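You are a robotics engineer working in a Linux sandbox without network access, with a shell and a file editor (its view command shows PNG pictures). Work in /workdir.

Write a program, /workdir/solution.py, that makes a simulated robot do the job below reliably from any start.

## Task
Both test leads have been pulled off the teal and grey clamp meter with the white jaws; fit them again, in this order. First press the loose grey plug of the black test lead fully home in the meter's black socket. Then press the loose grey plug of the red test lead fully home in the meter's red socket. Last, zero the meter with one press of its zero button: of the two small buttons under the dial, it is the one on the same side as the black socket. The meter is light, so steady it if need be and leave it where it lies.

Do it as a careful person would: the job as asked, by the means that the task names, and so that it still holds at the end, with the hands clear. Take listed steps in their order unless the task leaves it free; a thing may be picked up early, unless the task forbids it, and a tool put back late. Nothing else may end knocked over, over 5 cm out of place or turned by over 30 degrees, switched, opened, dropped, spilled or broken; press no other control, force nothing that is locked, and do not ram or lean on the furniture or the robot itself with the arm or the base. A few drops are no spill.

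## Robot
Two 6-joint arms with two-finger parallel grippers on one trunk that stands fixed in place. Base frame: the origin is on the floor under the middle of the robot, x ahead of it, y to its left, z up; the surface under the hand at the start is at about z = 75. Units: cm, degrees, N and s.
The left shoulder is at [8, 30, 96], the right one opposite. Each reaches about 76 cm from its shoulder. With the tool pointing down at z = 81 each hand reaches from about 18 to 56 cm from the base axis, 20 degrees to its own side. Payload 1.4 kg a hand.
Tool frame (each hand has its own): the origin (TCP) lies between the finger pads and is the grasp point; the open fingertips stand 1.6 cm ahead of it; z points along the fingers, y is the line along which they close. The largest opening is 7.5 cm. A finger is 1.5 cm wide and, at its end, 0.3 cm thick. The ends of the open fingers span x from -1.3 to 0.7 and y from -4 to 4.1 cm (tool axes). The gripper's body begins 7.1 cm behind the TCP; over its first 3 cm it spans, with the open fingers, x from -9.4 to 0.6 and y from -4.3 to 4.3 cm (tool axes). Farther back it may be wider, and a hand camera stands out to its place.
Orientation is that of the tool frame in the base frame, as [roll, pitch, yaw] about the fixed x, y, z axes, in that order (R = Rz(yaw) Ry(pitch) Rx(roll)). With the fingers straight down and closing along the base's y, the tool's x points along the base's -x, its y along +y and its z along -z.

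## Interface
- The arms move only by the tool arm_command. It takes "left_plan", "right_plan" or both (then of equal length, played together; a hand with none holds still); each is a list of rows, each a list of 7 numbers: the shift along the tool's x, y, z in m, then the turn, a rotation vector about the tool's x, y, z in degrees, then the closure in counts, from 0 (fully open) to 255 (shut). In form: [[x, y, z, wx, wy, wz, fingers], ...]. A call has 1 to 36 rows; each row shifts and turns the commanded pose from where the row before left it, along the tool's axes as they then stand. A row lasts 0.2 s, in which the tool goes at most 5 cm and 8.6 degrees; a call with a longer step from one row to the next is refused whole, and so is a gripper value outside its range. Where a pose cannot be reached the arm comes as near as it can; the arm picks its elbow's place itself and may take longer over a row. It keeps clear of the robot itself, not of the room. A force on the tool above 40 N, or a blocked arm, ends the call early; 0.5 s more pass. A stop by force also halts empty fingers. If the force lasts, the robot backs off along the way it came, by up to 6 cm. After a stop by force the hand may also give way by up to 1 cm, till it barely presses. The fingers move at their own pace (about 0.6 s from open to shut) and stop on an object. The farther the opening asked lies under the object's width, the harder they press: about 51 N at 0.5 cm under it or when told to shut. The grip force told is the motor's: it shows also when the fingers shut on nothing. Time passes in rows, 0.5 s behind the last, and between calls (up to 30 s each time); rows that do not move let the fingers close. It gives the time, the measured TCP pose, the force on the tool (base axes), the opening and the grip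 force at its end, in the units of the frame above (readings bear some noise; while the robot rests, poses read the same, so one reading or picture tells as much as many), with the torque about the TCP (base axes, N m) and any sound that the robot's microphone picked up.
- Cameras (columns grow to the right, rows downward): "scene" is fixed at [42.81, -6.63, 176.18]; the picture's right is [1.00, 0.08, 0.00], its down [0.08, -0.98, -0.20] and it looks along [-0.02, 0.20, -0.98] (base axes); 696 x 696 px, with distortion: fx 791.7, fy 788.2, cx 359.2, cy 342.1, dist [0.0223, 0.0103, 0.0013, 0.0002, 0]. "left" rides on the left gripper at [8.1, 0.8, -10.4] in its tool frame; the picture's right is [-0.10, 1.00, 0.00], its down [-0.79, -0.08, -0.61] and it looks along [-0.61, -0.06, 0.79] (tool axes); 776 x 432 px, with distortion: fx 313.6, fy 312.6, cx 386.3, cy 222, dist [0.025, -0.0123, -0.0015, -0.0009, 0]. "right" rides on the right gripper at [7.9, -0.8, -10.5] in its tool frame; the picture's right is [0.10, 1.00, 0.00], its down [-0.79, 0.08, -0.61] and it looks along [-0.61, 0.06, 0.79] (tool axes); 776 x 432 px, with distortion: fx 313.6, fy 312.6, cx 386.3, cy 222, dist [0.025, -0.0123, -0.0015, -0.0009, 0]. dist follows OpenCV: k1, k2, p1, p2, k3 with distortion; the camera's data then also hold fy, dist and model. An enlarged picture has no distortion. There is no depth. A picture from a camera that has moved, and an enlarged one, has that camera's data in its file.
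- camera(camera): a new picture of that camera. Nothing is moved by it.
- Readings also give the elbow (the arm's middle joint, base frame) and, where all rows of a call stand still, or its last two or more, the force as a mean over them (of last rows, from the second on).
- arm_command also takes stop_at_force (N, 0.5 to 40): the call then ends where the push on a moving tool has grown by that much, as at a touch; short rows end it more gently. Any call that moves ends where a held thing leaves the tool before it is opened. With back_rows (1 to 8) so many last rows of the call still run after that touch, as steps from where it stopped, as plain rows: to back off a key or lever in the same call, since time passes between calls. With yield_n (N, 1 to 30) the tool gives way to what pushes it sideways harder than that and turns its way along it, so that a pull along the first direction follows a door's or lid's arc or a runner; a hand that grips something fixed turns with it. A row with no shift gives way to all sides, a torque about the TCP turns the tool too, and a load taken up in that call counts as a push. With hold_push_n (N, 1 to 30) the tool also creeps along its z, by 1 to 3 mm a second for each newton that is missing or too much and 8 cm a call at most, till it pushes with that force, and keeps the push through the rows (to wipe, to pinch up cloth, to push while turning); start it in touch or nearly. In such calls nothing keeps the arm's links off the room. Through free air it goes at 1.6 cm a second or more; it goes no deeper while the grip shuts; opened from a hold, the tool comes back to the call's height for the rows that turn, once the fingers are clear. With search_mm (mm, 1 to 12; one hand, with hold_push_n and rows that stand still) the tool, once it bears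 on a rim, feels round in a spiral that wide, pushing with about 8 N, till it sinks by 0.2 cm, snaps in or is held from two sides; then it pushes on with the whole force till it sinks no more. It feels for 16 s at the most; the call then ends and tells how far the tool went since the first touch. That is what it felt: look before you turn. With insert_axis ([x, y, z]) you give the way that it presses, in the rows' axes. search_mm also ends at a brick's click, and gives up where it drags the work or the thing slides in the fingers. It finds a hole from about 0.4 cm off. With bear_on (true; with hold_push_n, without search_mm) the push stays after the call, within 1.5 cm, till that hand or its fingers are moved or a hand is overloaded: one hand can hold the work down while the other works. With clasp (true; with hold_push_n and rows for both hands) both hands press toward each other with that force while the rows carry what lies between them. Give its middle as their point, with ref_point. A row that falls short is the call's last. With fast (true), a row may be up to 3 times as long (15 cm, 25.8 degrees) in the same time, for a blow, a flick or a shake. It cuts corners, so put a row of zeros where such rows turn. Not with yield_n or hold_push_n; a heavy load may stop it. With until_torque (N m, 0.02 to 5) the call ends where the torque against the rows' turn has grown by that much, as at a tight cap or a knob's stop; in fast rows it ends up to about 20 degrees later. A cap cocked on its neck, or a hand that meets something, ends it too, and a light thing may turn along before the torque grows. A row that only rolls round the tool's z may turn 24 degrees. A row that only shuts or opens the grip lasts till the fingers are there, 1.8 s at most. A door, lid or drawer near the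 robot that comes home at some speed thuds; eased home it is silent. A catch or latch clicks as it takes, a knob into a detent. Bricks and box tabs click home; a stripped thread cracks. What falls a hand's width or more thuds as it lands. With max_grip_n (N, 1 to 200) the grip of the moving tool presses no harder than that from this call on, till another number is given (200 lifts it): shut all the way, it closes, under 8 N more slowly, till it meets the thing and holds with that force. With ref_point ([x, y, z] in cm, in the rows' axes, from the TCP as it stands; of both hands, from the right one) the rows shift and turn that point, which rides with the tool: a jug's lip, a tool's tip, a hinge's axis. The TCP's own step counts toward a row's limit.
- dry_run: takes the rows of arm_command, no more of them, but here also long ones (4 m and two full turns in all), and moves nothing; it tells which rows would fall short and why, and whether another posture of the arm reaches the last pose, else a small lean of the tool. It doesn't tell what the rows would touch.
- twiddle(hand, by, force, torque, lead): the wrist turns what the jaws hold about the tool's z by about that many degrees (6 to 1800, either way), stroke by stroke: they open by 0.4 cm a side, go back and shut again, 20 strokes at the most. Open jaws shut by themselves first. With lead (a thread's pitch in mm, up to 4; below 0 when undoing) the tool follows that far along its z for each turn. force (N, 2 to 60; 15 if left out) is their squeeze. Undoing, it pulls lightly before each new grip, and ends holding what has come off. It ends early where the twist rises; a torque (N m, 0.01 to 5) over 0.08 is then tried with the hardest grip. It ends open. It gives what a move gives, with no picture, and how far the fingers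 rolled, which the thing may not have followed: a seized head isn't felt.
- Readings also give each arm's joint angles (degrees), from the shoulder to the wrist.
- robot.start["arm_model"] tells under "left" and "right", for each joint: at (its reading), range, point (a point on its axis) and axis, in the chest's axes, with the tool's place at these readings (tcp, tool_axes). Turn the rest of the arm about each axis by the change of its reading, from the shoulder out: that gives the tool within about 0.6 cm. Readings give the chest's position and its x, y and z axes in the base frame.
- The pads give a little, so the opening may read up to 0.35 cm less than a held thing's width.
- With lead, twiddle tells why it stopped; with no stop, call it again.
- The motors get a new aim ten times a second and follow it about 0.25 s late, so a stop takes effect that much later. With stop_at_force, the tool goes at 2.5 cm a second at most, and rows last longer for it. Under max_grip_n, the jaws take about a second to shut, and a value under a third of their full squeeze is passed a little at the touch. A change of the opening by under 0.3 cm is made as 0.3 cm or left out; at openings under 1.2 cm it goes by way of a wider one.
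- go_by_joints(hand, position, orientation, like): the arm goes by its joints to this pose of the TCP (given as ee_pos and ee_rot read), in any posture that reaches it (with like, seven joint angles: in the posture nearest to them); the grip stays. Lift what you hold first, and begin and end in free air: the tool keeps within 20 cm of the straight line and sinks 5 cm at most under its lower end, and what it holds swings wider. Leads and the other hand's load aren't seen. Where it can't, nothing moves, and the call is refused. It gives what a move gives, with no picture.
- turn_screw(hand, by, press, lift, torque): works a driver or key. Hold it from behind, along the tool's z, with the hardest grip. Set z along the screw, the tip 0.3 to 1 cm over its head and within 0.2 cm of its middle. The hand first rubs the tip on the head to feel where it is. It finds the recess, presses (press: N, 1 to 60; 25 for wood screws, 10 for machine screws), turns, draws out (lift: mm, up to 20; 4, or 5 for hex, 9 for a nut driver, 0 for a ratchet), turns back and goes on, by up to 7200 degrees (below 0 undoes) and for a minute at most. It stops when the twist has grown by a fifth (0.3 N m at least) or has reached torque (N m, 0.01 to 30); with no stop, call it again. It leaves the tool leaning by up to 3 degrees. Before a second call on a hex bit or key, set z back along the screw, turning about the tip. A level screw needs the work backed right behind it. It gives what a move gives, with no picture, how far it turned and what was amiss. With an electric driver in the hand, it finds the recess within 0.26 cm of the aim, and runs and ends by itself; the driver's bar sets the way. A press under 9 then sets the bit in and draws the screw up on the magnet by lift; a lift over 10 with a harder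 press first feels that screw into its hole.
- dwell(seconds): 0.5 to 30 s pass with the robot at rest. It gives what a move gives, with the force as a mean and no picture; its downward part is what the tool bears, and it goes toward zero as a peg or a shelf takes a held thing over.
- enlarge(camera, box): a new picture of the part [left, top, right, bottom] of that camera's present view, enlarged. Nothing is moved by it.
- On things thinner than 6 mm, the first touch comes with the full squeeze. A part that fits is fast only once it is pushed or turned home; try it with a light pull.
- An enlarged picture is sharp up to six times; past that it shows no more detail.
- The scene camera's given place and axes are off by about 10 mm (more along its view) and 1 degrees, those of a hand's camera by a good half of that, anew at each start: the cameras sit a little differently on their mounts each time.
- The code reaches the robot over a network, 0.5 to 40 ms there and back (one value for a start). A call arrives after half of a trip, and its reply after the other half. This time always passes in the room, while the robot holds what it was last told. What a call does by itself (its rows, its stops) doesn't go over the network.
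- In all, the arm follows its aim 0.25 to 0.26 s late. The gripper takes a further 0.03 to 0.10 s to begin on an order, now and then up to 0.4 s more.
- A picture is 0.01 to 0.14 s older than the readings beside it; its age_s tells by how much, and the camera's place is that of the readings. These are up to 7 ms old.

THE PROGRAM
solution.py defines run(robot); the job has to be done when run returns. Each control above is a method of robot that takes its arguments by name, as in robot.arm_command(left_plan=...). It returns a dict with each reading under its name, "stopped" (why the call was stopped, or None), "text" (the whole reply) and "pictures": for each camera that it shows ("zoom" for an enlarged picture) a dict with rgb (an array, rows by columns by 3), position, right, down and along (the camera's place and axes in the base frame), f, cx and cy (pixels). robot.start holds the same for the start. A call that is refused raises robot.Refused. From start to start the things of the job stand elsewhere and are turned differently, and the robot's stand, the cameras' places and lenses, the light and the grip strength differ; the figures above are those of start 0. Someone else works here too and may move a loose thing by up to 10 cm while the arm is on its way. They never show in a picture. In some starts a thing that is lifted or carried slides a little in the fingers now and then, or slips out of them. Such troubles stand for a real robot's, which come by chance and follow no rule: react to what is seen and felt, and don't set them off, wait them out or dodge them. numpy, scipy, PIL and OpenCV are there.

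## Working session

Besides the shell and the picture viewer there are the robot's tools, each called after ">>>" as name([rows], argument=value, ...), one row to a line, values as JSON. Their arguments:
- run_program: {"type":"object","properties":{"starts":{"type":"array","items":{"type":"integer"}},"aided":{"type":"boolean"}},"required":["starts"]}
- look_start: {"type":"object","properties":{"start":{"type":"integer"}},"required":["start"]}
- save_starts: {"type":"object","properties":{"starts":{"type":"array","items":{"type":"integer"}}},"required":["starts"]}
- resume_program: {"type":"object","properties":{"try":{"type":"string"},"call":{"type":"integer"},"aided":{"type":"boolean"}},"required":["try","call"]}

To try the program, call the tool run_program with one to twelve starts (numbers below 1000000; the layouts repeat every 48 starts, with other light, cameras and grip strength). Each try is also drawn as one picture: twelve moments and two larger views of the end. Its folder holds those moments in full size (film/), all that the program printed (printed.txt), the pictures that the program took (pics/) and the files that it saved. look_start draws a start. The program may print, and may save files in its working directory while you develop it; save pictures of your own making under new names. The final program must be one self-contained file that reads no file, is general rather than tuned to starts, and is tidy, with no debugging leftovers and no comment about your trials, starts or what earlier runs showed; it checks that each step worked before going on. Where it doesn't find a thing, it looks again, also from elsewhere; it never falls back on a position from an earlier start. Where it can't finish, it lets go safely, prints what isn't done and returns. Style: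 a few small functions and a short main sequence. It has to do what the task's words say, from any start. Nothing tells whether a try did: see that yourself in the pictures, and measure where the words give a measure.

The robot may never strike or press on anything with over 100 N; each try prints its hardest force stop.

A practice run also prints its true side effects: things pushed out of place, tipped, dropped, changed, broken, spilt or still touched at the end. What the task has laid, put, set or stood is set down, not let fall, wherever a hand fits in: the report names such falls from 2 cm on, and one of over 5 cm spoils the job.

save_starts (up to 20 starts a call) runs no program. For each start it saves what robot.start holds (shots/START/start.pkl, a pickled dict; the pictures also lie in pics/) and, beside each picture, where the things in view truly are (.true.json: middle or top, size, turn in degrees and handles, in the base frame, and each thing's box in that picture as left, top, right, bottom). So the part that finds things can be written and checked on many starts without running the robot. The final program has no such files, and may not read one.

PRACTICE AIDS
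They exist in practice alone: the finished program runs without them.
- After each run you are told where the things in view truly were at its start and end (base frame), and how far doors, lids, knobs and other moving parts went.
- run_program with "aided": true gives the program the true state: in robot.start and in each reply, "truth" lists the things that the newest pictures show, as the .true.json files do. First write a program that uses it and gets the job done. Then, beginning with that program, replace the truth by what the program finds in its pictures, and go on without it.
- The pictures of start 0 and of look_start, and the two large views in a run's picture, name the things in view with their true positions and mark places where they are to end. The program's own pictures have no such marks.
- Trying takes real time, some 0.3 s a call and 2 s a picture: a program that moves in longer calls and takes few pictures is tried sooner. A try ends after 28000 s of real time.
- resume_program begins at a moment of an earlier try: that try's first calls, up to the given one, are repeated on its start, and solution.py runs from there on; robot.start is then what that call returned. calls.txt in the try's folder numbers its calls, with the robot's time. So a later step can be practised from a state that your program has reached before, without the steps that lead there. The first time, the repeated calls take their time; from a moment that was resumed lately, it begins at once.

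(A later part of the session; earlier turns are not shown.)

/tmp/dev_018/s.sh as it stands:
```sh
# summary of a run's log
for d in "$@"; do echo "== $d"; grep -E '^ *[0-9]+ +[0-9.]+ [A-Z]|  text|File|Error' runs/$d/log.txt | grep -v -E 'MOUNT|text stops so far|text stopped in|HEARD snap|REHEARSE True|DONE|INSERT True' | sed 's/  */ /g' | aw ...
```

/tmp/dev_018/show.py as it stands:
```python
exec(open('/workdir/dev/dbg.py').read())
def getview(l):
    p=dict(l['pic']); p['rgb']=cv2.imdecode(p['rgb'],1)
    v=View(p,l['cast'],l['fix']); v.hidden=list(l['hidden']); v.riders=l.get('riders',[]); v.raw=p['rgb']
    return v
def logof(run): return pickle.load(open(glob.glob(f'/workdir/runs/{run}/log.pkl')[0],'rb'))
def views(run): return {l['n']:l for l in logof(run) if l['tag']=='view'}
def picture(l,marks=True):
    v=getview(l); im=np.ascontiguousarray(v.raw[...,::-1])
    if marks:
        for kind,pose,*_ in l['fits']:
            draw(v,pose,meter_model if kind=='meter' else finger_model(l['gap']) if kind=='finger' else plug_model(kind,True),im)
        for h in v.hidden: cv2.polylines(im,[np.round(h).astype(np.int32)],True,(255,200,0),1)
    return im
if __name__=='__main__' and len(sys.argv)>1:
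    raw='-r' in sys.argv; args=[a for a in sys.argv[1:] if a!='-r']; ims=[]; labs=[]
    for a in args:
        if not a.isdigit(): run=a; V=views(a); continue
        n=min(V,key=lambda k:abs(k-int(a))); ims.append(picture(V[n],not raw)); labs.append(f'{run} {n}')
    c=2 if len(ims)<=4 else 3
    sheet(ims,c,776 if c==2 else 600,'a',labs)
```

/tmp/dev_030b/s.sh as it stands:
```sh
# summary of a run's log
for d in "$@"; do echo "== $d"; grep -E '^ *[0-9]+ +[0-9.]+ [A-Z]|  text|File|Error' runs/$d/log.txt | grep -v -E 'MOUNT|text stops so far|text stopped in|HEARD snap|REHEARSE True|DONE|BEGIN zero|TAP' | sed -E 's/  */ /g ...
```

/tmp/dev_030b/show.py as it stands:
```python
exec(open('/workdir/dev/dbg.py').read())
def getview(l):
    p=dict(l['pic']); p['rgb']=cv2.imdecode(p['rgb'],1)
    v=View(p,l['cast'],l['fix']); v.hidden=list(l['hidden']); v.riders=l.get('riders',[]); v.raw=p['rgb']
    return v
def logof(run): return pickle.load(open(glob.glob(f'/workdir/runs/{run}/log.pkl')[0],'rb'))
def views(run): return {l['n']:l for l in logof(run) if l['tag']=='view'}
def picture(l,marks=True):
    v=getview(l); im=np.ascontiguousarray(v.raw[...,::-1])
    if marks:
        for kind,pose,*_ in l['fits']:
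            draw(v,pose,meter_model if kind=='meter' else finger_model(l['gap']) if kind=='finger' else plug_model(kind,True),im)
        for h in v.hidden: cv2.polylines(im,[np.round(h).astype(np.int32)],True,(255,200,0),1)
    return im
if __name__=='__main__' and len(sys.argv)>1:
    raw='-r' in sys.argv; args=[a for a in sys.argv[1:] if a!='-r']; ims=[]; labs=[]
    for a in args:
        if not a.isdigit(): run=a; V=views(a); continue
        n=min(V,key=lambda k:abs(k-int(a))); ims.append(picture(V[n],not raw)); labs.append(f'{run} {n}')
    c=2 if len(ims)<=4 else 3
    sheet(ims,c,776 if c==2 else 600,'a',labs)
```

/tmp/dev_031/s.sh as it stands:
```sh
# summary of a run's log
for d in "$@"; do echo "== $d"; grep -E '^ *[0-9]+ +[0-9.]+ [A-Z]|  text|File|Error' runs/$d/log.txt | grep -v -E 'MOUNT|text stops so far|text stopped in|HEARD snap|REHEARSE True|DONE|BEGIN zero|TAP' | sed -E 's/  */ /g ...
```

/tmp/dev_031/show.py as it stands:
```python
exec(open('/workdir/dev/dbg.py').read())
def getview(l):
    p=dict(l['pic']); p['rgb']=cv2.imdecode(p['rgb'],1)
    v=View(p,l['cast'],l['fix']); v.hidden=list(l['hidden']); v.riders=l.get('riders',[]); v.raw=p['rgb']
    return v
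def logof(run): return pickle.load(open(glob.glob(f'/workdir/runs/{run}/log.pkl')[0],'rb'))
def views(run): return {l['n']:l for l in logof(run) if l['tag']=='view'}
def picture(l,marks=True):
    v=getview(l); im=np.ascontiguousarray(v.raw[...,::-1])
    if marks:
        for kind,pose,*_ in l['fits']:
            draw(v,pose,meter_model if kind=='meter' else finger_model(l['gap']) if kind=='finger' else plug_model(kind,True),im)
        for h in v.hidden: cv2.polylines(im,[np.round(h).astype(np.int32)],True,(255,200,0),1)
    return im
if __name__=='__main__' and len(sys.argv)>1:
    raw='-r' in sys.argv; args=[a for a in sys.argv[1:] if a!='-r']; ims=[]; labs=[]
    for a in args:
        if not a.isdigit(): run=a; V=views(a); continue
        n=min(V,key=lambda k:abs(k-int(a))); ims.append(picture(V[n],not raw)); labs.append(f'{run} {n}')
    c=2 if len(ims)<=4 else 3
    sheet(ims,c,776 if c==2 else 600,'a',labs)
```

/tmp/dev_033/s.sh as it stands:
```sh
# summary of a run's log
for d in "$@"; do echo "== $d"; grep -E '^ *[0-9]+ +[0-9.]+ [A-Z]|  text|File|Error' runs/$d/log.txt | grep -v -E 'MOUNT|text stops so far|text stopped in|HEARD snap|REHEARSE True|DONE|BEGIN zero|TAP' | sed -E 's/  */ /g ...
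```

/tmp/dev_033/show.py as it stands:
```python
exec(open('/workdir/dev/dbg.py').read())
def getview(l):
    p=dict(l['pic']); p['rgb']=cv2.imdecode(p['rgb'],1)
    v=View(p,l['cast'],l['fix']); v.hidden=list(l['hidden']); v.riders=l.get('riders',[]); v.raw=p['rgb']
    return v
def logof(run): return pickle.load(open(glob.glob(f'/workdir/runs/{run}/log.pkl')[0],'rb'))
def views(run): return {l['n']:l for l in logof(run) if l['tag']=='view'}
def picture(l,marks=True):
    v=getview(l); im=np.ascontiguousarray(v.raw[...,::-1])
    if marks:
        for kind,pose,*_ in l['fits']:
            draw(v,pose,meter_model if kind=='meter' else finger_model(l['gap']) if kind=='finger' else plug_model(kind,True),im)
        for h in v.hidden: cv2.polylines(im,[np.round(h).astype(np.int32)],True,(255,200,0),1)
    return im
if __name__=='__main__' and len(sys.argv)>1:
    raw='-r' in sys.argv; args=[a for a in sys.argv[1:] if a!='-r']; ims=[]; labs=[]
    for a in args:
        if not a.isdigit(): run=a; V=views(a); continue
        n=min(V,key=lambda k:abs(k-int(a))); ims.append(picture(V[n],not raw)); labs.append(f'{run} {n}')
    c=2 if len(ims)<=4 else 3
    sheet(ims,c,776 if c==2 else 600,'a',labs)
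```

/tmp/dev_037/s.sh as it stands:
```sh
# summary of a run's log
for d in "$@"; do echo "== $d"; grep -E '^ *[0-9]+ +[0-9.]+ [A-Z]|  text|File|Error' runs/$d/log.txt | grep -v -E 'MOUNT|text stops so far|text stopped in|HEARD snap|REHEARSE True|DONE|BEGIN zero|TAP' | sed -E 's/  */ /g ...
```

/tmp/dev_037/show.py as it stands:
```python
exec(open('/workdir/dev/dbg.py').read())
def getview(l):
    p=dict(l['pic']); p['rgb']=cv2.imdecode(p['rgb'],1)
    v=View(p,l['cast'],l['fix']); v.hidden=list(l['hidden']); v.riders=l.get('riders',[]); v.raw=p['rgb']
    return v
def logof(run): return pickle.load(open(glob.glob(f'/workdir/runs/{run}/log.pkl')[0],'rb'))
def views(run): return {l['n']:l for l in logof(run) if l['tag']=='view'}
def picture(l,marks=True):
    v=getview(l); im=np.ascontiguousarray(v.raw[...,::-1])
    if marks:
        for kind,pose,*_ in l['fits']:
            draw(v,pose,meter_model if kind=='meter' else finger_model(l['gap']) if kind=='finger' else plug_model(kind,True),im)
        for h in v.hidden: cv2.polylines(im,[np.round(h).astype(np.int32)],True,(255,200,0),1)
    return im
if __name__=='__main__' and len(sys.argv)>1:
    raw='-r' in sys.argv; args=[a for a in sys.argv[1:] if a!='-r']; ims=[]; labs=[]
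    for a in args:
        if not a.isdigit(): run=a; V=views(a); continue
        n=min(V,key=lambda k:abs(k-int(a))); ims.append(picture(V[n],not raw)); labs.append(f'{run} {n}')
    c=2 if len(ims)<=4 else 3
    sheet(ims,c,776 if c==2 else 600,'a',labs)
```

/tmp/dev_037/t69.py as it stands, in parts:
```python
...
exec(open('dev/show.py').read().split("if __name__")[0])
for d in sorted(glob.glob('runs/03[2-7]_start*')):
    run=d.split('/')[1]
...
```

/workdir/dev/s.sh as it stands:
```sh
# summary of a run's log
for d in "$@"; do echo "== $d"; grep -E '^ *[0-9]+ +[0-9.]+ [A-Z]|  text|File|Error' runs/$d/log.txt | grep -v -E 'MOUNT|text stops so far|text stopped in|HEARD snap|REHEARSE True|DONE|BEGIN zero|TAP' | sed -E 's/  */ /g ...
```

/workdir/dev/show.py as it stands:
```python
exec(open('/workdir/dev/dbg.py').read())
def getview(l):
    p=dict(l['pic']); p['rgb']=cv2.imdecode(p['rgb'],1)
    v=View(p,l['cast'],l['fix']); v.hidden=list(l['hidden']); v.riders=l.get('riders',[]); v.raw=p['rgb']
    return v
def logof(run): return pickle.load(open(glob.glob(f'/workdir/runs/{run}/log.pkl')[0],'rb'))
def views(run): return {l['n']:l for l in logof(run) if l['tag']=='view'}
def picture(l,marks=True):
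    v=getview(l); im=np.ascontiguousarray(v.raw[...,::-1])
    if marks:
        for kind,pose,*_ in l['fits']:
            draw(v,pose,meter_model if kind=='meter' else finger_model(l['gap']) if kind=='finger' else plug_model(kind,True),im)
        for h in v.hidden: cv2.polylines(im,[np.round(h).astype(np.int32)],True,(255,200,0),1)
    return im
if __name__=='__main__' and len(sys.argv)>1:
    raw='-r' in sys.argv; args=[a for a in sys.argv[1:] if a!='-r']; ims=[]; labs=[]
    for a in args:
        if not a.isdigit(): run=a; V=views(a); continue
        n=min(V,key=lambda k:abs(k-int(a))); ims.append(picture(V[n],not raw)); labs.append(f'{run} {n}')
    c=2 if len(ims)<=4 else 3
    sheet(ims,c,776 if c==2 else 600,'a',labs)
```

```bash
cd /workdir; W=250 N=60 sh dev/s.sh 039_start250 039_start255 039_start274 039_start281 | grep -v -E 'REHEARSE|SURVEY'; for s in 285 250 281 255 279 267 274 252 243 280 260 284; do echo -n "$s:$(grep HEARD runs/039_start$s/log.txt | grep -o click | wc -l) "; done
```

```text
== 039_start250

22 PLUG black [43.88 18.55 75.04] h148 ease 32 
29 GRASP left seat [44.46 20.18 74.22] h148 cost 59.1 flip 1 h-32 t49 r-2 right 0 | 36 TAKEN 1.01 | 43 CARRY yaw -18 sl4 h-19 t46 r-1
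54 PRINT Lifting the plug again: the meter is not where it was. | 55 INSERT False | 59 CARRY yaw -24 sl0 h-24 t43 r0 | 79 PRESS 17 | 83 PRESS 22
87 STOPPED stopped in row 19 (left hand): the arm was blocked; the commanded pose is now the measured one | 90 INSERT True
104 PLUG red [37.74 1.72 75.08] h101 ease 101 
106 GRASP left seat [37.88 3.06 74.78] h97 cost 53.7 flip 1 h-83 t40 r-0 right 0 | 112 TAKEN 0.97 | 119 CARRY yaw -36 sl4 h-38 t36 r-1
123 PRINT Lifting the plug again: the meter is not where it was. | 124 INSERT False | 137 CARRY yaw -36 sl4 h-37 t36 r-0
158 PRINT Lifting the plug again: the meter is not where it was. | 159 INSERT False
159 PRINT AGAIN: the plug is not in yet. | 159 BEGIN lay_down
183 PLUG red [36.59 -5.78 75.54] h156 ease 67 
185 GRASP right hand over [37.08 -4.17 76.1 ] h159 cost 34.6 flip 1 h-21 t17 r-0 right 0 | 191 TAKEN 0.54 | 194 BEGIN hand_over
197 PRINT AGAIN: the plug has turned in the fingers. | 198 BEGIN lay_down
221 PLUG red [ 53.09 -16.85 75.22] h174 ease 22 
223 GRASP right hand over [ 53.66 -15.73 76.15] h177 cost 38.8 flip 1 h2 t14 r-19 right 0
231 PRINT AGAIN: the fingers did not shut on the plug alone.
245 PLUG red [ 53.25 -16.77 75.28] h-179 ease 14 
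247 GRASP right hand over [ 53.87 -15.54 76.25] h-175 cost 46.7 flip 1 h5 t28 r-10 right 0
257 PRINT AGAIN: the fingers did not shut on the plug alone.
271 PLUG red [ 53.39 -17.07 75.29] h179 ease 16 
273 GRASP right hand over [ 53.95 -15.88 76.19] h-177 cost 53.9 flip 1 h4 t18 r-10 right 0
280 PRINT AGAIN: the fingers did not shut on the plug alone.
294 PLUG red [ 53.46 -17.4 75.37] h178 ease 17 
296 GRASP right hand over [ 53.82 -16.24 76.28] h180 cost 50.2 flip 1 h5 t17 r-30 right 0
304 PRINT AGAIN: the fingers did not shut on the plug alone.
318 PLUG red [ 53.53 -17.71 75.4 ] h180 ease 15 
320 GRASP right hand over [ 53.92 -16.47 76.37] h-178 cost 56.2 flip 1 h8 t16 r-29 right 0
327 PRINT AGAIN: the fingers did not shut on the plug alone.
341 PLUG red [ 53.56 -17.66 75.41] h-178 ease 13 
343 GRASP right hand over [ 54.09 -16.81 75.55] h-176 cost 63.9 flip 1 h3 t25 r10 right 0 | 350 TAKEN 0.54
352 PRINT AGAIN: the plug has turned in the fingers. | 352 BEGIN lay_down
357 LATE
== 039_start255

22 PLUG black [40.81 17.59 75.01] h-115 ease -71 
24 GRASP right seat [44.16 17.56 75.1 ] h-115 cost 21.3 flip 1 h65 t40 r-1 right 0 | 32 TAKEN 1.0 | 39 CARRY yaw -168 sl0 h13 t37 r-7 | 52 PRESS 17 | 57 INSERT True
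71 PLUG red [42.54 3.23 75.01] h-29 free 11 ease 145 lacks 6 
73 GRASP left lay down [45.8 2.16 75.4 ] h-31 cost 66.8 flip 0 h-31 t12 r0 right 0 | 79 TAKEN 0.96 | 81 BEGIN draw_lead
97 PRINT AGAIN: the plug has to be put down and taken anew. | 97 BEGIN lay_down
132 PLUG red [40.56 -2.92 75.31] h-0 free 24 ease 65 lacks -7 
134 GRASP left hand over [43.66 -4.18 76.05] h-2 cost 42.6 flip 0 h-3 t12 r-20 right 0 | 148 TAKEN 0.52 | 151 BEGIN hand_over | 161 TAKEN 0.96 | 169 CARRY yaw 60 sl0 h63 t43 r-0
192 PRINT Lifting the plug again: the plug has turned in the fingers. | 193 INSERT False | 197 CARRY yaw 60 sl0 h63 t48 r-0
216 PRINT Lifting the plug again: the plug has turned in the fingers. | 217 INSERT False
217 PRINT AGAIN: the plug is not in yet. | 218 BEGIN lay_down
243 PLUG red [41.68 5.77 75.52] h70 ease 52 
247 GRASP left hand over [44.79 4.76 75.91] h68 cost 44.1 flip 0 h68 t-2 r-0 right 0 | 253 TAKEN 0.52 | 256 BEGIN hand_over | 267 TAKEN 0.96
269 text left hand out of reach, approached as far as the arm can: row 4 (row 4: the arm would meet the robot's body; short by 0.7 cm and 0.0 degrees)
270 text left hand out of reach, approached as far as the arm can: row 1 (row 1: the arm would meet the robot's body; short by 1.2 cm and 0.0 degrees)
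271 text left hand out of reach, approached as far as the arm can: row 1 (row 1: the arm would meet the robot's body; short by 1.4 cm and 0.0 degrees) | 277 CARRY yaw -162 sl0 h19 t32 r-2 | 293 PRESS 17 | 296 PRESS 22 | 312 PRESS 17 | 317 INSERT True
== 039_start274

22 PLUG black [51.68 7.33 75.06] h-131 ease -4 
24 GRASP left seat [50.03 7.18 74.89] h-132 cost 16.1 flip 1 h48 t48 r-2 right 0 | 32 TAKEN 0.97 | 39 CARRY yaw 156 sl0 h-27 t41 r-4 | 49 PRESS 17 | 52 PRESS 22
55 STOPPED stopped in row 20 (left hand): the arm was blocked; the commanded pose is now the measured one
55 PRINT Lifting the plug again: the left arm has stopped in row 20 (left hand): the arm was blocked; the commanded pose is now the measured one. | 56 INSERT False | 60 CARRY yaw 174 sl0 h-11 t36 r-4 | 73 PRESS 17 | 131 PRESS 17 | 134 PRESS 22
137 STOPPED stopped in row 21 (left hand): the arm was blocked; the commanded pose is now the measured one
137 PRINT Lifting the plug again: the left arm has stopped in row 21 (left hand): the arm was blocked; the commanded pose is now the measured one. | 138 INSERT False
138 PRINT AGAIN: the plug is not in yet. | 139 BEGIN lay_down
162 PLUG black [53.03 14. 75.39] h-156 ease 7 
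167 GRASP left hand over [51.97 13.81 75.66] h-155 cost 41.9 flip 1 h25 t24 r-0 right 0 | 173 TAKEN 0.55 | 176 BEGIN hand_over | 187 TAKEN 0.97 | 195 CARRY yaw 60 sl0 h54 t42 r-1 | 217 PRESS 17 | 222 INSERT True
236 PLUG red [51. -7.8 75.03] h143 ease 35 
238 GRASP left seat [49.38 -8.12 75.64] h142 cost 23.0 flip 1 h-39 t39 r-2 right 0 | 249 TAKEN 0.97 | 256 CARRY yaw 174 sl0 h-13 t32 r-6 | 284 PRESS 17 | 290 INSERT True
== 039_start281

22 PLUG black [51.74 5.32 75.02] h-133 free 28 ease -62 lacks 0 
24 GRASP right seat [50.26 7.3 76.61] h-136 cost 12.0 flip 1 h44 t34 r1 right 0 | 32 TAKEN 0.99 | 39 CARRY yaw 42 sl0 h52 t30 r0 | 52 PRESS 17 | 57 INSERT True
88 PLUG red [ 35.71 -13.54 75.25] h132 ease 82 
90 GRASP right hand over [ 34.82 -11.95 76.18] h127 cost 41.3 flip 0 h127 t3 r0 right 0 | 98 TAKEN 0.55 | 101 BEGIN hand_over
108 PRINT AGAIN: the hands cannot meet. | 109 BEGIN lay_down
131 PLUG red [ 36.37 -13.68 75.24] h136 ease 78 
136 GRASP right hand over [ 35.74 -11.65 75.78] h132 cost 35.3 flip 1 h-48 t37 r-0 right 0 | 142 TAKEN 0.5 | 145 BEGIN hand_over
153 PRINT AGAIN: the plug is not where it was. | 157 BEGIN lay_down
177 PLUG red [ 38.9 -18.15 75.04] h173 ease 13 
179 GRASP left seat [ 38.52 -16.11 75. ] h174 cost 39.1 flip 1 h-6 t40 r-3 right 10 | 185 TAKEN 0.97 | 192 CARRY yaw -42 sl0 h-56 t38 r0 | 208 PRESS 17 | 213 INSERT True
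285:1 250:0 281:1 255:1 279:1 267:1 274:1 252:1 243:1 280:1 260:1 284:1 
```

```bash
cd /workdir; sed -n '/BEGIN zero_meter/,$p' runs/039_start255/log.txt | cut -c1-170; sed -i 's/runs\/03\[2-7\]_start/runs\/039_start/' dev/t69.py; python3 dev/t69.py | cut -c1-200
```

```text
322 637.4 BEGIN zero_meter
323 642.6   move r 17 [62.15 -7.89 85.85] h48 t50 r-1 lag [ 0.18  0.38 -0.43] F [-7.2 -2.2  0.2] gap 0.0 lee23
324 642.6  fit right meter [61.49 -5.72 77.77] z[0.   0.02 1.  ] h1 0.64 209 moved [ 0.13  0.14 -0.11] 1
324 642.6  settle [ 2.62  2.99 -3.02] 1.1
325 647.8   move r 10 [65.1  -4.49 83.69] h50 t52 r-1 lag [-0.18 -0.01 -1.28] F [-2.  -0.5  0.7] gap 0.0 lee12
326 647.8  fit right meter [61.47 -5.7  77.88] z[0.   0.02 1.  ] h1 0.65 183 moved [-0.02  0.01  0.11] 0
326 647.8  nudge [-0.37 -0.45 -0.77]
327 649.1   move r 3 [64.74 -4.76 82.77] h49 t51 r-1 lag [-0.14 -0.14 -1.14] F [1.  0.3 0.9] gap 0.0 lee13
328 649.1  fit right meter [61.51 -5.7  77.87] z[0.   0.02 1.  ] h1 0.63 171 moved [ 0.03  0.   -0.02] 0
328 649.1  nudge [ 0.03 -0.2  -2.2 ]
329 651.0   move r 6 [64.67 -4.94 80.45] h49 t50 r-1 lag [-0.07 -0.14 -1.03] F [1.2 0.2 1.5] gap 0.0 lee14
330 651.0  fit right meter [61.57 -5.53 77.83] z[0.   0.02 1.  ] h1 0.68 176 moved [ 0.06  0.17 -0.03] 1
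330 651.0 TAP
331 652.0   move r 1 [64.68 -4.94 80.44] h49 t50 r-1 lag [-0.11 -0.15 -1.13] F [0.5 1.3 1.6] gap 0.0 lee14
332 652.8   move r 1 [64.72 -4.95 80.38] h49 t50 r-1 lag [-0.18 -0.15 -1.17] F [-0.6 -0.1  2.2] gap 0.0 lee14
333 653.5   move r 1 [64.68 -4.93 80.25] h49 t50 r-1 lag [-0.17 -0.18 -1.15] F [2.9 0.6 1.5] gap 0.0 lee14
334 654.4   move r 1 [64.77 -5.11 80.08] h49 t50 r-1 lag [-0.28 -0.01 -1.09] F [-6.2 -1.8  0.9] gap 0.0 lee14
335 655.2   move r 1 [64.7  -4.99 80.02] h49 t50 r-1 lag [-0.24 -0.14 -1.13] F [0.3 0.  1.5] gap 0.0 lee14
336 655.9   move r 1 [64.66 -5.03 79.94] h49 t50 r-1 lag [-0.23 -0.11 -1.16] F [0.7 1.  1.3] gap 0.0 lee14
337 656.6   move r 1 [64.61 -5.13 79.73] h49 t50 r-1 lag [-0.21 -0.02 -1.06] F [-8.9 -3.4  2.5] gap 0.0 lee14
338 657.4   move r 1 [64.58 -5.09 79.71] h49 t50 r-1 lag [-0.21 -0.07 -1.15] F [-2.  -1.   1.7] gap 0.0 lee14
339 658.1 HEARD click
339 658.1   move r 1 [64.6  -5.08 79.5 ] h49 t50 r-1 lag [-0.26 -0.09 -1.04] F [-12.1  -4.5   1.7] gap 0.0 lee14
340 658.8   move r 1 [66.06 -4.85 87.02] h48 t55 r-4 lag [0.01 0.27 0.1 ] F [-4.9 -0.9 -1.2] gap 0.0 lee14
340 658.8 DONE zero_meter
341 660.4   move r 5 [66.   -4.63 90.91] h48 t55 r-4 lag [0.09 0.16 1.21] F [-0.7 -0.2 -2. ] gap 0.0 lee10
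342 661.4   move r 2 [65.58 -4.64 93.77] h48 t56 r-5 lag [-0.23  0.21  0.45] F [ 1.4  0.4 -0.4] gap 0.0 lee10
343 662.9   move r 3 [65.35 -4.66 93.52] h48 t55 r-4 lag [0.   0.23 0.7 ] F [ 3.5  0.2 -0.5] gap 7.47 lee10
344 667.3   move r 19 [ 25.1  -45.07  94.09] h-34 t15 r0 lag [-0.1   0.07 -0.09] F [ 4.5 -3.4  1.8] gap 7.47 lee15
345 667.3  fit scene meter [58.16 -5.7  76.62] z[0.04 0.03 1.  ] h1 0.78 359 moved [ 0.19 -0.23 -1.48] 0
345 667.3 SURVEY [57.97 -5.47 78.1 ] z[0.04 0.03 1.  ] h1 ['black', 'red'] True
345 667.3 END
039_start243 1 dips 12 tap0 [0.29 0.11 0.93] start [0.29 0.11 0.93] click [ 0.06 -0.11 -0.  ] moved [-0.23 -0.19 -0.94] lever [-0.28 -0.14 -1.  ] 0.93
039_start252 1 dips 12 tap0 [-0.11 -0.16  0.98] start [-0.11 -0.16  0.98] click [0.02 0.13 0.11] moved [-0.31  0.19 -0.86] lever [-0.32  0.2  -1.  ] 0.84
039_start255 1 dips 9 tap0 [ 0.08 -0.07  1.04] start [ 0.08 -0.07  1.04] click [ 0.   -0.2   0.08] moved [-0.07 -0.15 -0.96] lever [-0.27 -0.09 -1.  ] 1.08
039_start260 1 dips 12 tap0 [0.33 0.09 1.45] start [0.33 0.09 1.45] click [-0.01 -0.03  0.11] moved [-0.3  -0.1  -1.36] lever [-0.28 -0.09 -1.  ] 1.07
039_start267 1 dips 16 tap0 [-0.33  0.09  1.19] start [-0.33  0.09  1.19] click [ 0.09  0.02 -0.08] moved [-0.45  0.1  -1.26] lever [-0.39  0.1  -1.  ] 0.77
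039_start274 1 dips 10 tap0 [-0.02  0.07  0.95] start [-0.02  0.07  0.95] click [0.09 0.13 0.14] moved [ 0.08  0.01 -0.82] lever [-0.24 -0.12 -1.  ] 1.12
039_start279 1 dips 8 tap0 [-0.23 -0.08  0.93] start [-0.23 -0.08  0.93] click [0.03 0.05 0.12] moved [-0.27  0.12 -0.81] lever [-0.32  0.19 -1.  ] 0.83
039_start280 1 dips 20 tap0 [0.17 0.26 1.48] start [0.17 0.26 1.48] click [-0.12  0.21 -0.02] moved [-0.35 -0.11 -1.48] lever [-0.28 -0.14 -1.  ] 0.95
039_start281 1 dips 18 tap0 [-0.19 -0.35  0.96] start [-0.19 -0.35  0.96] click [ 0.08 -0.12 -0.02] moved [-0.27 -0.13 -1.  ] lever [-0.28 -0.17 -1.  ] 0.90
039_start284 1 dips 12 tap0 [ 0.07 -0.26  1.02] start [ 0.07 -0.26  1.02] click [-0.21 -0.01  0.  ] moved [-0.27 -0.28 -1.01] lever [-0.27 -0.17 -1.  ] 0.94
039_start285 1 dips 14 tap0 [ 0.11 -0.25  1.2 ] start [ 0.11 -0.25  1.2 ] click [ 0.05  0.15 -0.01] moved [-0.38 -0.13 -1.21] lever [-0.3  -0.15 -1.  ] 0.93
```

```bash
cd /workdir; awk '$1>=113&&$1<=222' runs/039_start250/log.txt | grep -v -E 'REHEARSE' | sed -E 's/  +/ /g' | cut -c1-170 | head -150; python3 dev/show.py 039_start250 54 123 158 197 221 230
```

```text
113 288.9 move l 3 [37.89 5.08 79.25] h-84 t40 r-1 lag [ 1.13 -0.46 0.19] F [ 1.8 -2.5 -3. ] gap 0.97 lee43
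114 288.9 fit left red [38.01 4.18 77.24] z[0.02 0.04 1. ] h97 0.84 48 moved [ 0.04 -0.05 -0.08] 1
115 290.3 move l 4 [40.73 6.73 83.13] h-84 t39 r-1 lag [ 1.26 -0.44 0.79] F [-1.3 -0.9 -2.4] gap 0.97 lee46
116 290.3 fit left red [40.79 5.85 81.08] z[0.03 0.03 1. ] h97 0.54 32 moved [-0.02 0.01 -0.02] 0
116 290.3 fit left red [40.86 5.95 81.5 ] z[0.01 0.14 0.99] h98 0.54 32 moved [ 0.12 -0.3 0.43] 6
117 294.1 move l 10 [59.93 5. 83.64] h-38 t36 r-1 lag [ 1.29 -0.08 0.91] F [-10.5 4.8 0.6] gap 0.97 lee13
118 294.1 fit left meter [64.76 1.58 77.57] z[ 0.02 -0.01 1. ] h179 0.53 212 moved [ 0.78 -0.03 -0.23] 0
119 294.1 fit left red [60.53 4.53 81.6 ] z[0.03 0.01 1. ] h142 0.61 34 moved [0.01 0.02 0.06] 0
119 294.1 fit left red [60.49 4.67 81.89] z[-0.01 0.03 1. ] h143 0.56 30 moved [ 0.27 -0.11 0.27] 3
119 294.1 CARRY yaw -36 sl4 h-38 t36 r-1
119 294.1 settle [ 4.2 -1.7 -2.03] 4.2
120 303.5 move l 11 [64.65 3.45 82.44] h-36 t41 r1 lag [ 0.81 -0.18 0.37] F [ 0.7 -0.9 1.6] gap 0.97 lee3
121 303.5 fit left red [65.41 2.95 80.39] z[-0.06 0.03 1. ] h144 0.63 37 moved [-0.04 -0.01 -0.09] 0
121 303.5 fit left red [65.41 2.95 80.39] z[-0.05 0.03 1. ] h144 0.63 37 moved [ 0.32 -0.24 0.02] 0
122 303.5 fit left meter [64.8 1.52 77.71] z[ 0.02 -0.01 1. ] h179 0.36 120 moved [ 0.03 -0.06 0.14] 0
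122 303.5 fit left meter [64.8 1.52 77.71] z[ 0.02 -0.01 1. ] h179 0.34 116 moved [ 0.03 -0.06 0.14] 0
123 303.5 fit left meter [64.79 1.52 77.7 ] z[ 0.02 -0.02 1. ] h179 0.43 161 moved [ 0.03 -0.06 0.13] 0
123 303.5 PRINT Lifting the plug again: the meter is not where it was.
124 309.2 move l 5 [62.78 5.33 86.77] h-37 t40 r1 lag [0.58 0.04 2.04] F [ 8.5 -4.5 -0.5] gap 0.97 lee9
124 309.2 INSERT False
125 309.2 fit left red [63.47 4.87 84.75] z[-0.04 0.01 1. ] h144 0.62 36 moved [-0.03 0.03 0.05] 0
125 309.2 fit left red [63.46 4.88 84.75] z[-0.03 0.02 1. ] h144 0.65 39 moved [ 0.31 -0.23 0.02] 0
126 311.7 move l 4 [61.53 5.28 84.08] h-38 t38 r-0 lag [ 0.52 -0.41 0.22] F [-3. 1.1 1.1] gap 0.97 lee11
127 311.7 fit left meter [64.53 1.27 77.57] z[ 0.02 -0.02 1. ] h179 0.46 186 moved [-0.24 -0.32 0.01] 1
128 315.8 move l 4 [57.62 7.96 88.88] h-37 t37 r-1 lag [0.3 0.07 1.42] F [ 6.4 -3.5 -0.6] gap 0.97 lee23
133 315.8 fit left meter [64.58 1.62 77.44] z[ 0.02 -0.02 1. ] h180 0.63 232 moved [-0.39 0.44 0.36] 2
134 315.8 fit left red [58.11 7.6 86.75] z[ 0.02 -0. 1. ] h143 0.62 39 moved [-0.07 0.08 -0.06] 0
134 315.8 fit left red [58.07 7.63 86.77] z[0.03 0. 1. ] h143 0.66 40 moved [ 0.28 -0.22 0.01] 0
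135 330.6 move l 5 [60.83 5.41 83.56] h-37 t36 r-0 lag [ 1.05 -0.67 0.7 ] F [-7.6 2.6 -0.6] gap 0.97 lee11
136 330.6 fit left meter [64.55 1.28 77.6 ] z[ 0.02 -0.03 1. ] h179 0.59 229 moved [-0.02 -0.35 0.16] 1
137 330.6 fit left red [61.39 4.97 81.49] z[ 0.02 -0.01 1. ] h143 0.63 37 moved [ 0.08 -0.11 0.06] 0
137 330.6 fit left red [61.39 4.97 81.49] z[ 0.02 -0.01 1. ] h143 0.64 37 moved [ 0.32 -0.24 -0.01] 0
137 330.6 CARRY yaw -36 sl4 h-37 t36 r-0
137 330.6 settle [ 3.14 -2.49 -1.84] 3.5
138 339.3 move l 10 [64.21 2.54 82.02] h-37 t40 r1 lag [ 0.85 -0.28 0.66] F [-4.4 1.8 1. ] gap 0.97 lee3
139 339.3 fit left red [64.95 2.08 79.99] z[-0.05 0.01 1. ] h144 0.63 38 moved [ 0.03 0.02 -0.01] 0
139 339.3 fit left red [64.95 2.08 79.99] z[-0.05 0.01 1. ] h144 0.61 37 moved [ 0.32 -0.24 0.02] 0
140 339.3 fit left meter [64.8 1.48 77.79] z[ 0.02 -0.01 1. ] h179 0.60 199 moved [0.24 0.21 0.18] 1
140 339.3 fit left meter [64.47 1.71 77.98] z[ 0. -0.03 1. ] h-180 0.40 131 moved [-0.08 0.44 0.38] 2
141 339.3 fit left meter [64.82 1.45 77.76] z[ 0.02 -0.01 1. ] h179 0.57 213 moved [0.27 0.17 0.16] 2
141 339.3 base [-0.07 0.56 2.23]
141 339.3 settle [-0.11 0.64 -0.19] 1.9
142 346.3 move l 9 [63.9 3.24 80.96] h-38 t40 r-1 lag [ 1.08 -0.3 1.5 ] F [ 7.8 -4.1 -0.4] gap 0.97 lee4
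143 346.3 fit left red [64.54 2.72 78.9 ] z[-0.02 0.04 1. ] h143 0.60 35 moved [-0.04 0. -0.03] 0
143 346.3 fit left red [64.52 2.74 78.91] z[-0.01 0.04 1. ] h143 0.62 35 moved [ 0.29 -0.22 0.02] 0
144 346.3 fit left meter [64.83 1.5 77.76] z[ 0.02 -0.01 1. ] h179 0.69 195 moved [ 0. 0.05 -0. ] 0
144 346.3 base [ 0.33 -0.01 1.13]
144 346.3 nudge [ 0.25 0.04 -0.25]
145 348.4 move l 2 [64.21 3.16 81.29] h-38 t40 r-1 lag [ 1.02 -0.18 0.91] F [-7.3 2.4 -0.7] gap 0.97 lee4
146 348.4 fit left red [64.88 2.65 79.26] z[-0.03 0.04 1. ] h143 0.53 32 moved [0.01 0.02 0.02] 0
146 348.4 fit left red [64.82 2.77 79.62] z[-0.08 0.08 0.99] h143 0.51 30 moved [ 0.26 -0.12 0.38] 4
147 348.4 fit left meter [64.85 1.48 77.73] z[ 0.02 -0.01 1. ] h179 0.64 187 moved [ 0.02 -0.02 -0.03] 0
147 348.4 base [0.02 0.03 1.52]
147 348.4 nudge [-0.06 0.08 -0.64]
148 351.3 move l 3 [64.22 3.22 80.88] h-37 t41 r-1 lag [ 0.95 -0.16 0.67] F [ 1.7 -1.3 0.8] gap 0.97 lee4
149 351.3 fit left red [64.91 2.7 78.86] z[-0.04 0.04 1. ] h143 0.58 34 moved [ 0.01 -0.01 0. ] 0
149 351.3 fit left red [64.93 2.68 78.85] z[-0.04 0.04 1. ] h143 0.60 36 moved [ 0.34 -0.26 0.02] 0
150 351.3 fit left meter [64.85 1.5 77.73] z[ 0.02 -0.01 1. ] h179 0.72 202 moved [-0. 0.02 -0. ] 0
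150 351.3 base [-0.01 0. 1.12]
150 351.3 nudge [-0.11 0.06 -1.38]
151 354.3 move l 6 [64.25 3.32 79.78] h-37 t41 r-0 lag [ 0.81 -0.19 0.37] F [-8.2 2.9 2.1] gap 0.97 lee5
152 354.3 fit left red [64.93 2.77 77.77] z[-0.04 0.04 1. ] h143 0.49 27 moved [-0.03 -0.03 0.01] 0
152 354.3 fit left red [64.91 2.78 77.78] z[-0.04 0.04 1. ] h143 0.54 32 moved [ 0.3 -0.23 0.03] 0
152 354.3 fit left red [65.1 2.62 77.74] z[-0.06 0.06 1. ] h143 0.45 28 moved [ 0.81 -0.63 0.01] 1
153 354.3 fit left meter [64.86 1.49 77.7 ] z[ 0.02 -0.01 1. ] h179 0.71 181 moved [ 0.01 -0.01 -0.03] 0
153 354.3 base [-0.07 -0.09 0.05]
154 358.3 move l 4 [63.97 3.42 80.35] h-37 t40 r-1 lag [ 1.09 -0.29 1.8 ] F [-2. 0.4 -2.6] gap 0.97 lee5
154 358.3 settle [ 0.16 -0.13 1.45] 0.7
155 360.8 move l 10 [64.31 3.31 82.53] h-37 t41 r0 lag [ 0.81 -0.29 1.08] F [-0.6 -0.2 0.2] gap 0.97 lee4
156 360.8 fit left red [65.03 2.8 80.48] z[-0.04 0.03 1. ] h143 0.62 36 moved [ 0.01 -0.01 -0.03] 0
156 360.8 fit left red [65.03 2.8 80.48] z[-0.05 0.03 1. ] h143 0.63 36 moved [ 0.32 -0.24 0.02] 0
157 360.8 fit left meter [64.74 1.47 77.72] z[ 0.02 -0.01 1. ] h179 0.37 122 moved [-0.13 -0.02 0.02] 0
157 360.8 fit left meter [64.74 1.47 77.71] z[ 0.02 -0.01 1. ] h179 0.37 122 moved [-0.12 -0.03 0.01] 0
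158 360.8 fit left meter [64.74 1.44 77.69] z[ 0.02 -0.02 1. ] h179 0.43 156 moved [-0.12 -0.05 -0.01] 0
158 360.8 PRINT Lifting the plug again: the meter is not where it was.
159 366.2 move l 5 [62.41 5.17 87.57] h-37 t40 r-0 lag [ 0.61 -0.05 2.04] F [ 8.9 -4.6 -1.3] gap 0.97 lee9
159 366.2 INSERT False
159 366.2 PRINT Starting this step again: the plug is not in yet.
159 366.2 BEGIN lay_down
160 367.5 move l 1 [62.28 5.24 87.8 ] h-37 t40 r-0 lag [ 0.74 -0.12 2.31] F [-3.2 -0.5 -3. ] gap 0.97 lee8
161 370.4 move l 12 [38.11 -4.46 85.08] h-37 t30 r-1 lag [ 0.6 -0.54 0.56] F [ 4.5 -3.9 -0.4] gap 0.97 lee26
161 370.4 settle [ 0.71 -0.6 -6.42] 4.6
162 373.2 move l 11 [38.85 -5.46 79.85] h-36 t37 r0 lag [ 0.92 -0.3 -0.56] F [-2.2 0. 1.6] gap 0.97 lee26
162 373.2 nudge [-0. -0. -0.6]
163 374.3 move l 3 [38.74 -5.36 79.15] h-36 t36 r0 lag [ 1.03 -0.41 -0.47] F [-0.1 0.1 1.4] gap 0.97 lee26
163 374.3 nudge [-0. -0. -0.6]
164 375.4 move l 3 [38.72 -5.35 78.5 ] h-36 t36 r0 lag [ 1.06 -0.42 -0.43] F [-1.1 -1. 1.8] gap 0.97 lee26
164 375.4 nudge [-0. -0. -0.6]
165 376.5 move l 3 [38.74 -5.39 77.96] h-36 t36 r0 lag [ 1.04 -0.38 -0.5 ] F [ 0.1 -0.3 2.9] gap 0.97 lee26
165 376.5 nudge [-0. -0. -0.6]
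166 377.6 move l 3 [38.75 -5.4 77.42] h-36 t36 r0 lag [ 1.03 -0.38 -0.56] F [-0.1 -0.5 2.7] gap 0.97 lee26
166 377.6 nudge [-0. -0. -0.6]
167 378.8 move l 3 [38.72 -5.31 76.91] h-36 t36 r0 lag [ 1.06 -0.47 -0.66] F [-0.8 -0.6 3.2] gap 0.97 lee26
167 378.8 nudge [-0. -0. -0.6]
168 379.9 move l 3 [38.74 -5.35 76.87] h-36 t37 r0 lag [ 1.05 -0.43 -1.23] F [-1.9 1. 5.8] gap 0.97 lee26
168 379.9 DONE lay_down
169 381.6 move l 3 [38.72 -5.4 76.94] h-36 t36 r0 lag [ 1.07 -0.38 -1.3 ] F [ 0.5 -0.5 0.3] gap 1.76 lee26
170 383.1 move l 5 [38.58 -4.97 79.8 ] h-36 t35 r0 lag [ 1.21 -0.81 0.84] F [-1.2 -0.4 -2.7] gap 1.76 lee26
171 384.2 move l 3 [38.78 -5.14 82.88] h-36 t35 r0 lag [ 1.01 -0.64 0.9 ] F [ 0.6 -1.4 -3.6] gap 1.76 lee26
172 386.1 move l 3 [38.75 -5.17 83.02] h-36 t35 r1 lag [ 1.04 -0.61 0.76] F [-0.6 0.7 -1.4] gap 7.49 lee26
173 390.5 move l 18 [25.34 45.28 96.22] h35 t14 r3 lag [-0.34 -0.28 -2.22] F [-0.1 -2.1 -1.7] gap 7.49 lee15
174 390.5 fit scene meter [64.25 0.51 77.18] z[0.01 0.02 1. ] h179 0.88 416 moved [ 0.41 0.24 -0.92] 0
174 390.5 SURVEY [63.83 0.3 78.1 ] z[0.01 0.02 1. ] h179 ['black'] False
181 390.5 fit scene red [36.56 -5.8 75.69] z[-0.4 -0.91 0.05] h156 0.98 173 moved [0.21 0.28 0.69] 10
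183 390.5 PLUG red [36.59 -5.78 75.54] z[-0.4 -0.91 0.05] h156 anchor [21.23 18.88] free inf ease 67 lacks -inf spots 142
184 417.1 move r 15 [32.44 -3.19 83.72] h-24 t16 r-0 lag [0.13 0.32 0.11] F [-3.1 -2.7 -0.1] gap 1.91 lee16
185 417.1 fit right red [37.08 -4.17 76.1 ] z[-0.36 -0.93 0.01] h159 0.91 107 moved [ 0.2 -0.54 -0.47] 4
185 417.1 GRASP right hand over [37.08 -4.17 76.1 ] z[-0.36 -0.93 0.01] h159 cost 34.6 flip 1 h-21 t17 r-0 right 0
185 417.1 settle [ 1.37 -0.87 -4.15] 3.3
186 438.0 move r 10 [34.2 -3.68 80.05] h-21 t17 r1 lag [-0.24 -0.05 -0.35] F [0.1 0.1 2. ] gap 1.91 lee11
187 438.0 fit right red [36.81 -4.14 76.12] z[-0.36 -0.93 0.01] h159 0.93 101 moved [-0.26 0.03 0.01] 1
187 438.0 settle [-0.73 -0.33 -0.51] 1.0
188 440.3 move r 8 [33.42 -4.03 79.4 ] h-21 t18 r-0 lag [-0.19 -0.01 -0.2 ] F [ 0.3 -1.2 1.6] gap 1.91 lee8
189 440.3 fit right red [36.69 -4.08 76.18] z[-0.36 -0.93 0.01] h159 0.84 90 moved [-0.13 0.06 0.07] 1
189 440.3 nudge [-0.04 0.09 -2.27]
190 442.7 move r 9 [33.41 -3.87 77.13] h-21 t18 r-0 lag [-0.25 -0.12 -0.22] F [-0.3 0.7 2. ] gap 1.91 lee8
191 444.0 move r 3 [33.42 -3.92 77.1 ] h-21 t18 r-0 lag [-0.26 -0.07 -0.19] F [1. 0.8 2.2] gap 0.54 lee8
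191 444.0 TAKEN 0.54
192 445.1 move r 3 [32.93 -3.98 79.23] h-21 t17 r-2 lag [0.3 0.42 0.88] F [-0.6 -0.6 -1.5] gap 0.54 lee9
193 445.1 fit right red [36.12 -4.14 78.17] z[-0.35 -0.94 0.03] h159 0.00 0 moved [-0.1 -0.01 -0.06] 1
193 445.1 fit right red [36.02 -4.18 78.22] z[-0.36 -0.93 0.03] h159 0.91 10 moved [ 0.27 -0.18 0.02] 1
194 447.0 move r 5 [37.01 -2.95 84.53] h-21 t18 r-1 lag [ 0.18 -0.01 0.06] F [-3.1 -2.3 -1.9] gap 0.54 lee26
194 447.0 BEGIN hand_over
196 453.8 move r 28 [45.3 -2.75 90.15] h119 t10 r-60 lag [-0.02 0.03 0.09] F [-0.4 1.2 2.2] gap 0.54 lee25
197 453.8 fit right red [43.94 0.01 88.92] z[0.44 0.24 0.86] h-61 0.00 0 moved [-0.08 0.03 -0.01] 1
197 453.8 fit right red [44.04 0.21 89.15] z[0.45 0.23 0.86] h-64 0.33 10 moved [-0.1 0.55 0.23] 3
197 453.8 fit right red [43.94 0.13 88.91] z[0.42 0.36 0.83] h-66 0.49 11 moved [-0.4 0.82 -0. ] 12
197 453.8 PRINT Starting this step again: the plug has turned in the fingers.
198 455.9 move l 3 [25.23 45.21 96.16] h35 t13 r3 lag [-0.23 -0.21 -2.16] F [0.3 0.7 1. ] gap 7.49 lee15
198 455.9 BEGIN lay_down
199 457.1 move r 1 [45.22 -2.82 90.02] h119 t10 r-59 lag [0.06 0.1 0.72] F [ 0.1 0.3 -1.2] gap 0.54 lee25
200 459.4 move r 9 [50.55 13.25 85.42] h144 t5 r-45 lag [-0.06 0.36 0.05] F [-4.7 -5.8 1. ] gap 0.54 lee16
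200 459.4 settle [-0.05 0.36 -6.95] 0.4
201 461.9 move r 10 [50.83 13.89 79.15] h145 t5 r-46 lag [-0.35 0.07 -0.64] F [1.6 0. 1.7] gap 0.54 lee16
201 461.9 nudge [-0. -0. -0.6]
202 463.1 move r 3 [50.77 13.82 78.42] h145 t5 r-45 lag [-0.29 0.14 -0.51] F [-0.8 -0.1 1.6] gap 0.54 lee16
202 463.1 nudge [-0. -0. -0.6]
203 464.2 move r 3 [50.8 13.93 78.11] h145 t5 r-46 lag [-0.31 0.03 -0.81] F [-0.5 -0.4 2.9] gap 0.54 lee16
203 464.2 nudge [-0. -0. -0.6]
204 465.3 move r 3 [50.95 14.07 78.09] h145 t5 r-46 lag [-0.46 -0.1 -1.39] F [-1.6 -1.6 2.8] gap 0.54 lee16
204 465.3 DONE lay_down
205 466.4 move r 3 [50.85 14.02 77.75] h145 t5 r-46 lag [-0.36 -0.05 -1.05] F [-2. -2.3 2.9] gap 1.22 lee16
206 467.9 move r 5 [50.42 13.52 80.29] h145 t5 r-44 lag [0.07 0.45 1.41] F [ 2.3 1.5 -2.2] gap 1.22 lee16
207 469.0 move r 3 [50.3 13.35 83.32] h145 t5 r-43 lag [0.19 0.62 1.84] F [-1.4 -3.1 -2.9] gap 1.22 lee16
208 470.6 move r 3 [50.28 13.41 83.42] h145 t5 r-43 lag [0.21 0.56 1.74] F [ 0.3 0.1 -1.7] gap 7.49 lee16
209 476.2 move r 25 [ 25.28 -45.16 93.87] h-35 t15 r-0 lag [-0.28 0.16 0.13] F [1.2 0.2 0.5] gap 7.49 lee15
210 476.2 fit scene meter [64.26 0.52 77.17] z[0.01 0.02 1. ] h179 0.87 413 moved [ 0.43 0.22 -0.93] 0
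210 476.2 SURVEY [63.83 0.3 78.1 ] z[0.01 0.02 1. ] h179 ['black'] False
217 476.2 fit scene red [ 29.94 -17.93 78.92] z[ 0.07 -0.91 0.41] h-8 0.31 48 moved [-0.19 0.64 3.92] 36
218 476.2 fit scene red [ 35.46 -18.41 72.19] z[-0.42 -0.52 0.74] h-177 0.42 76 moved [ 0.89 1.17 -2.81] 43
```

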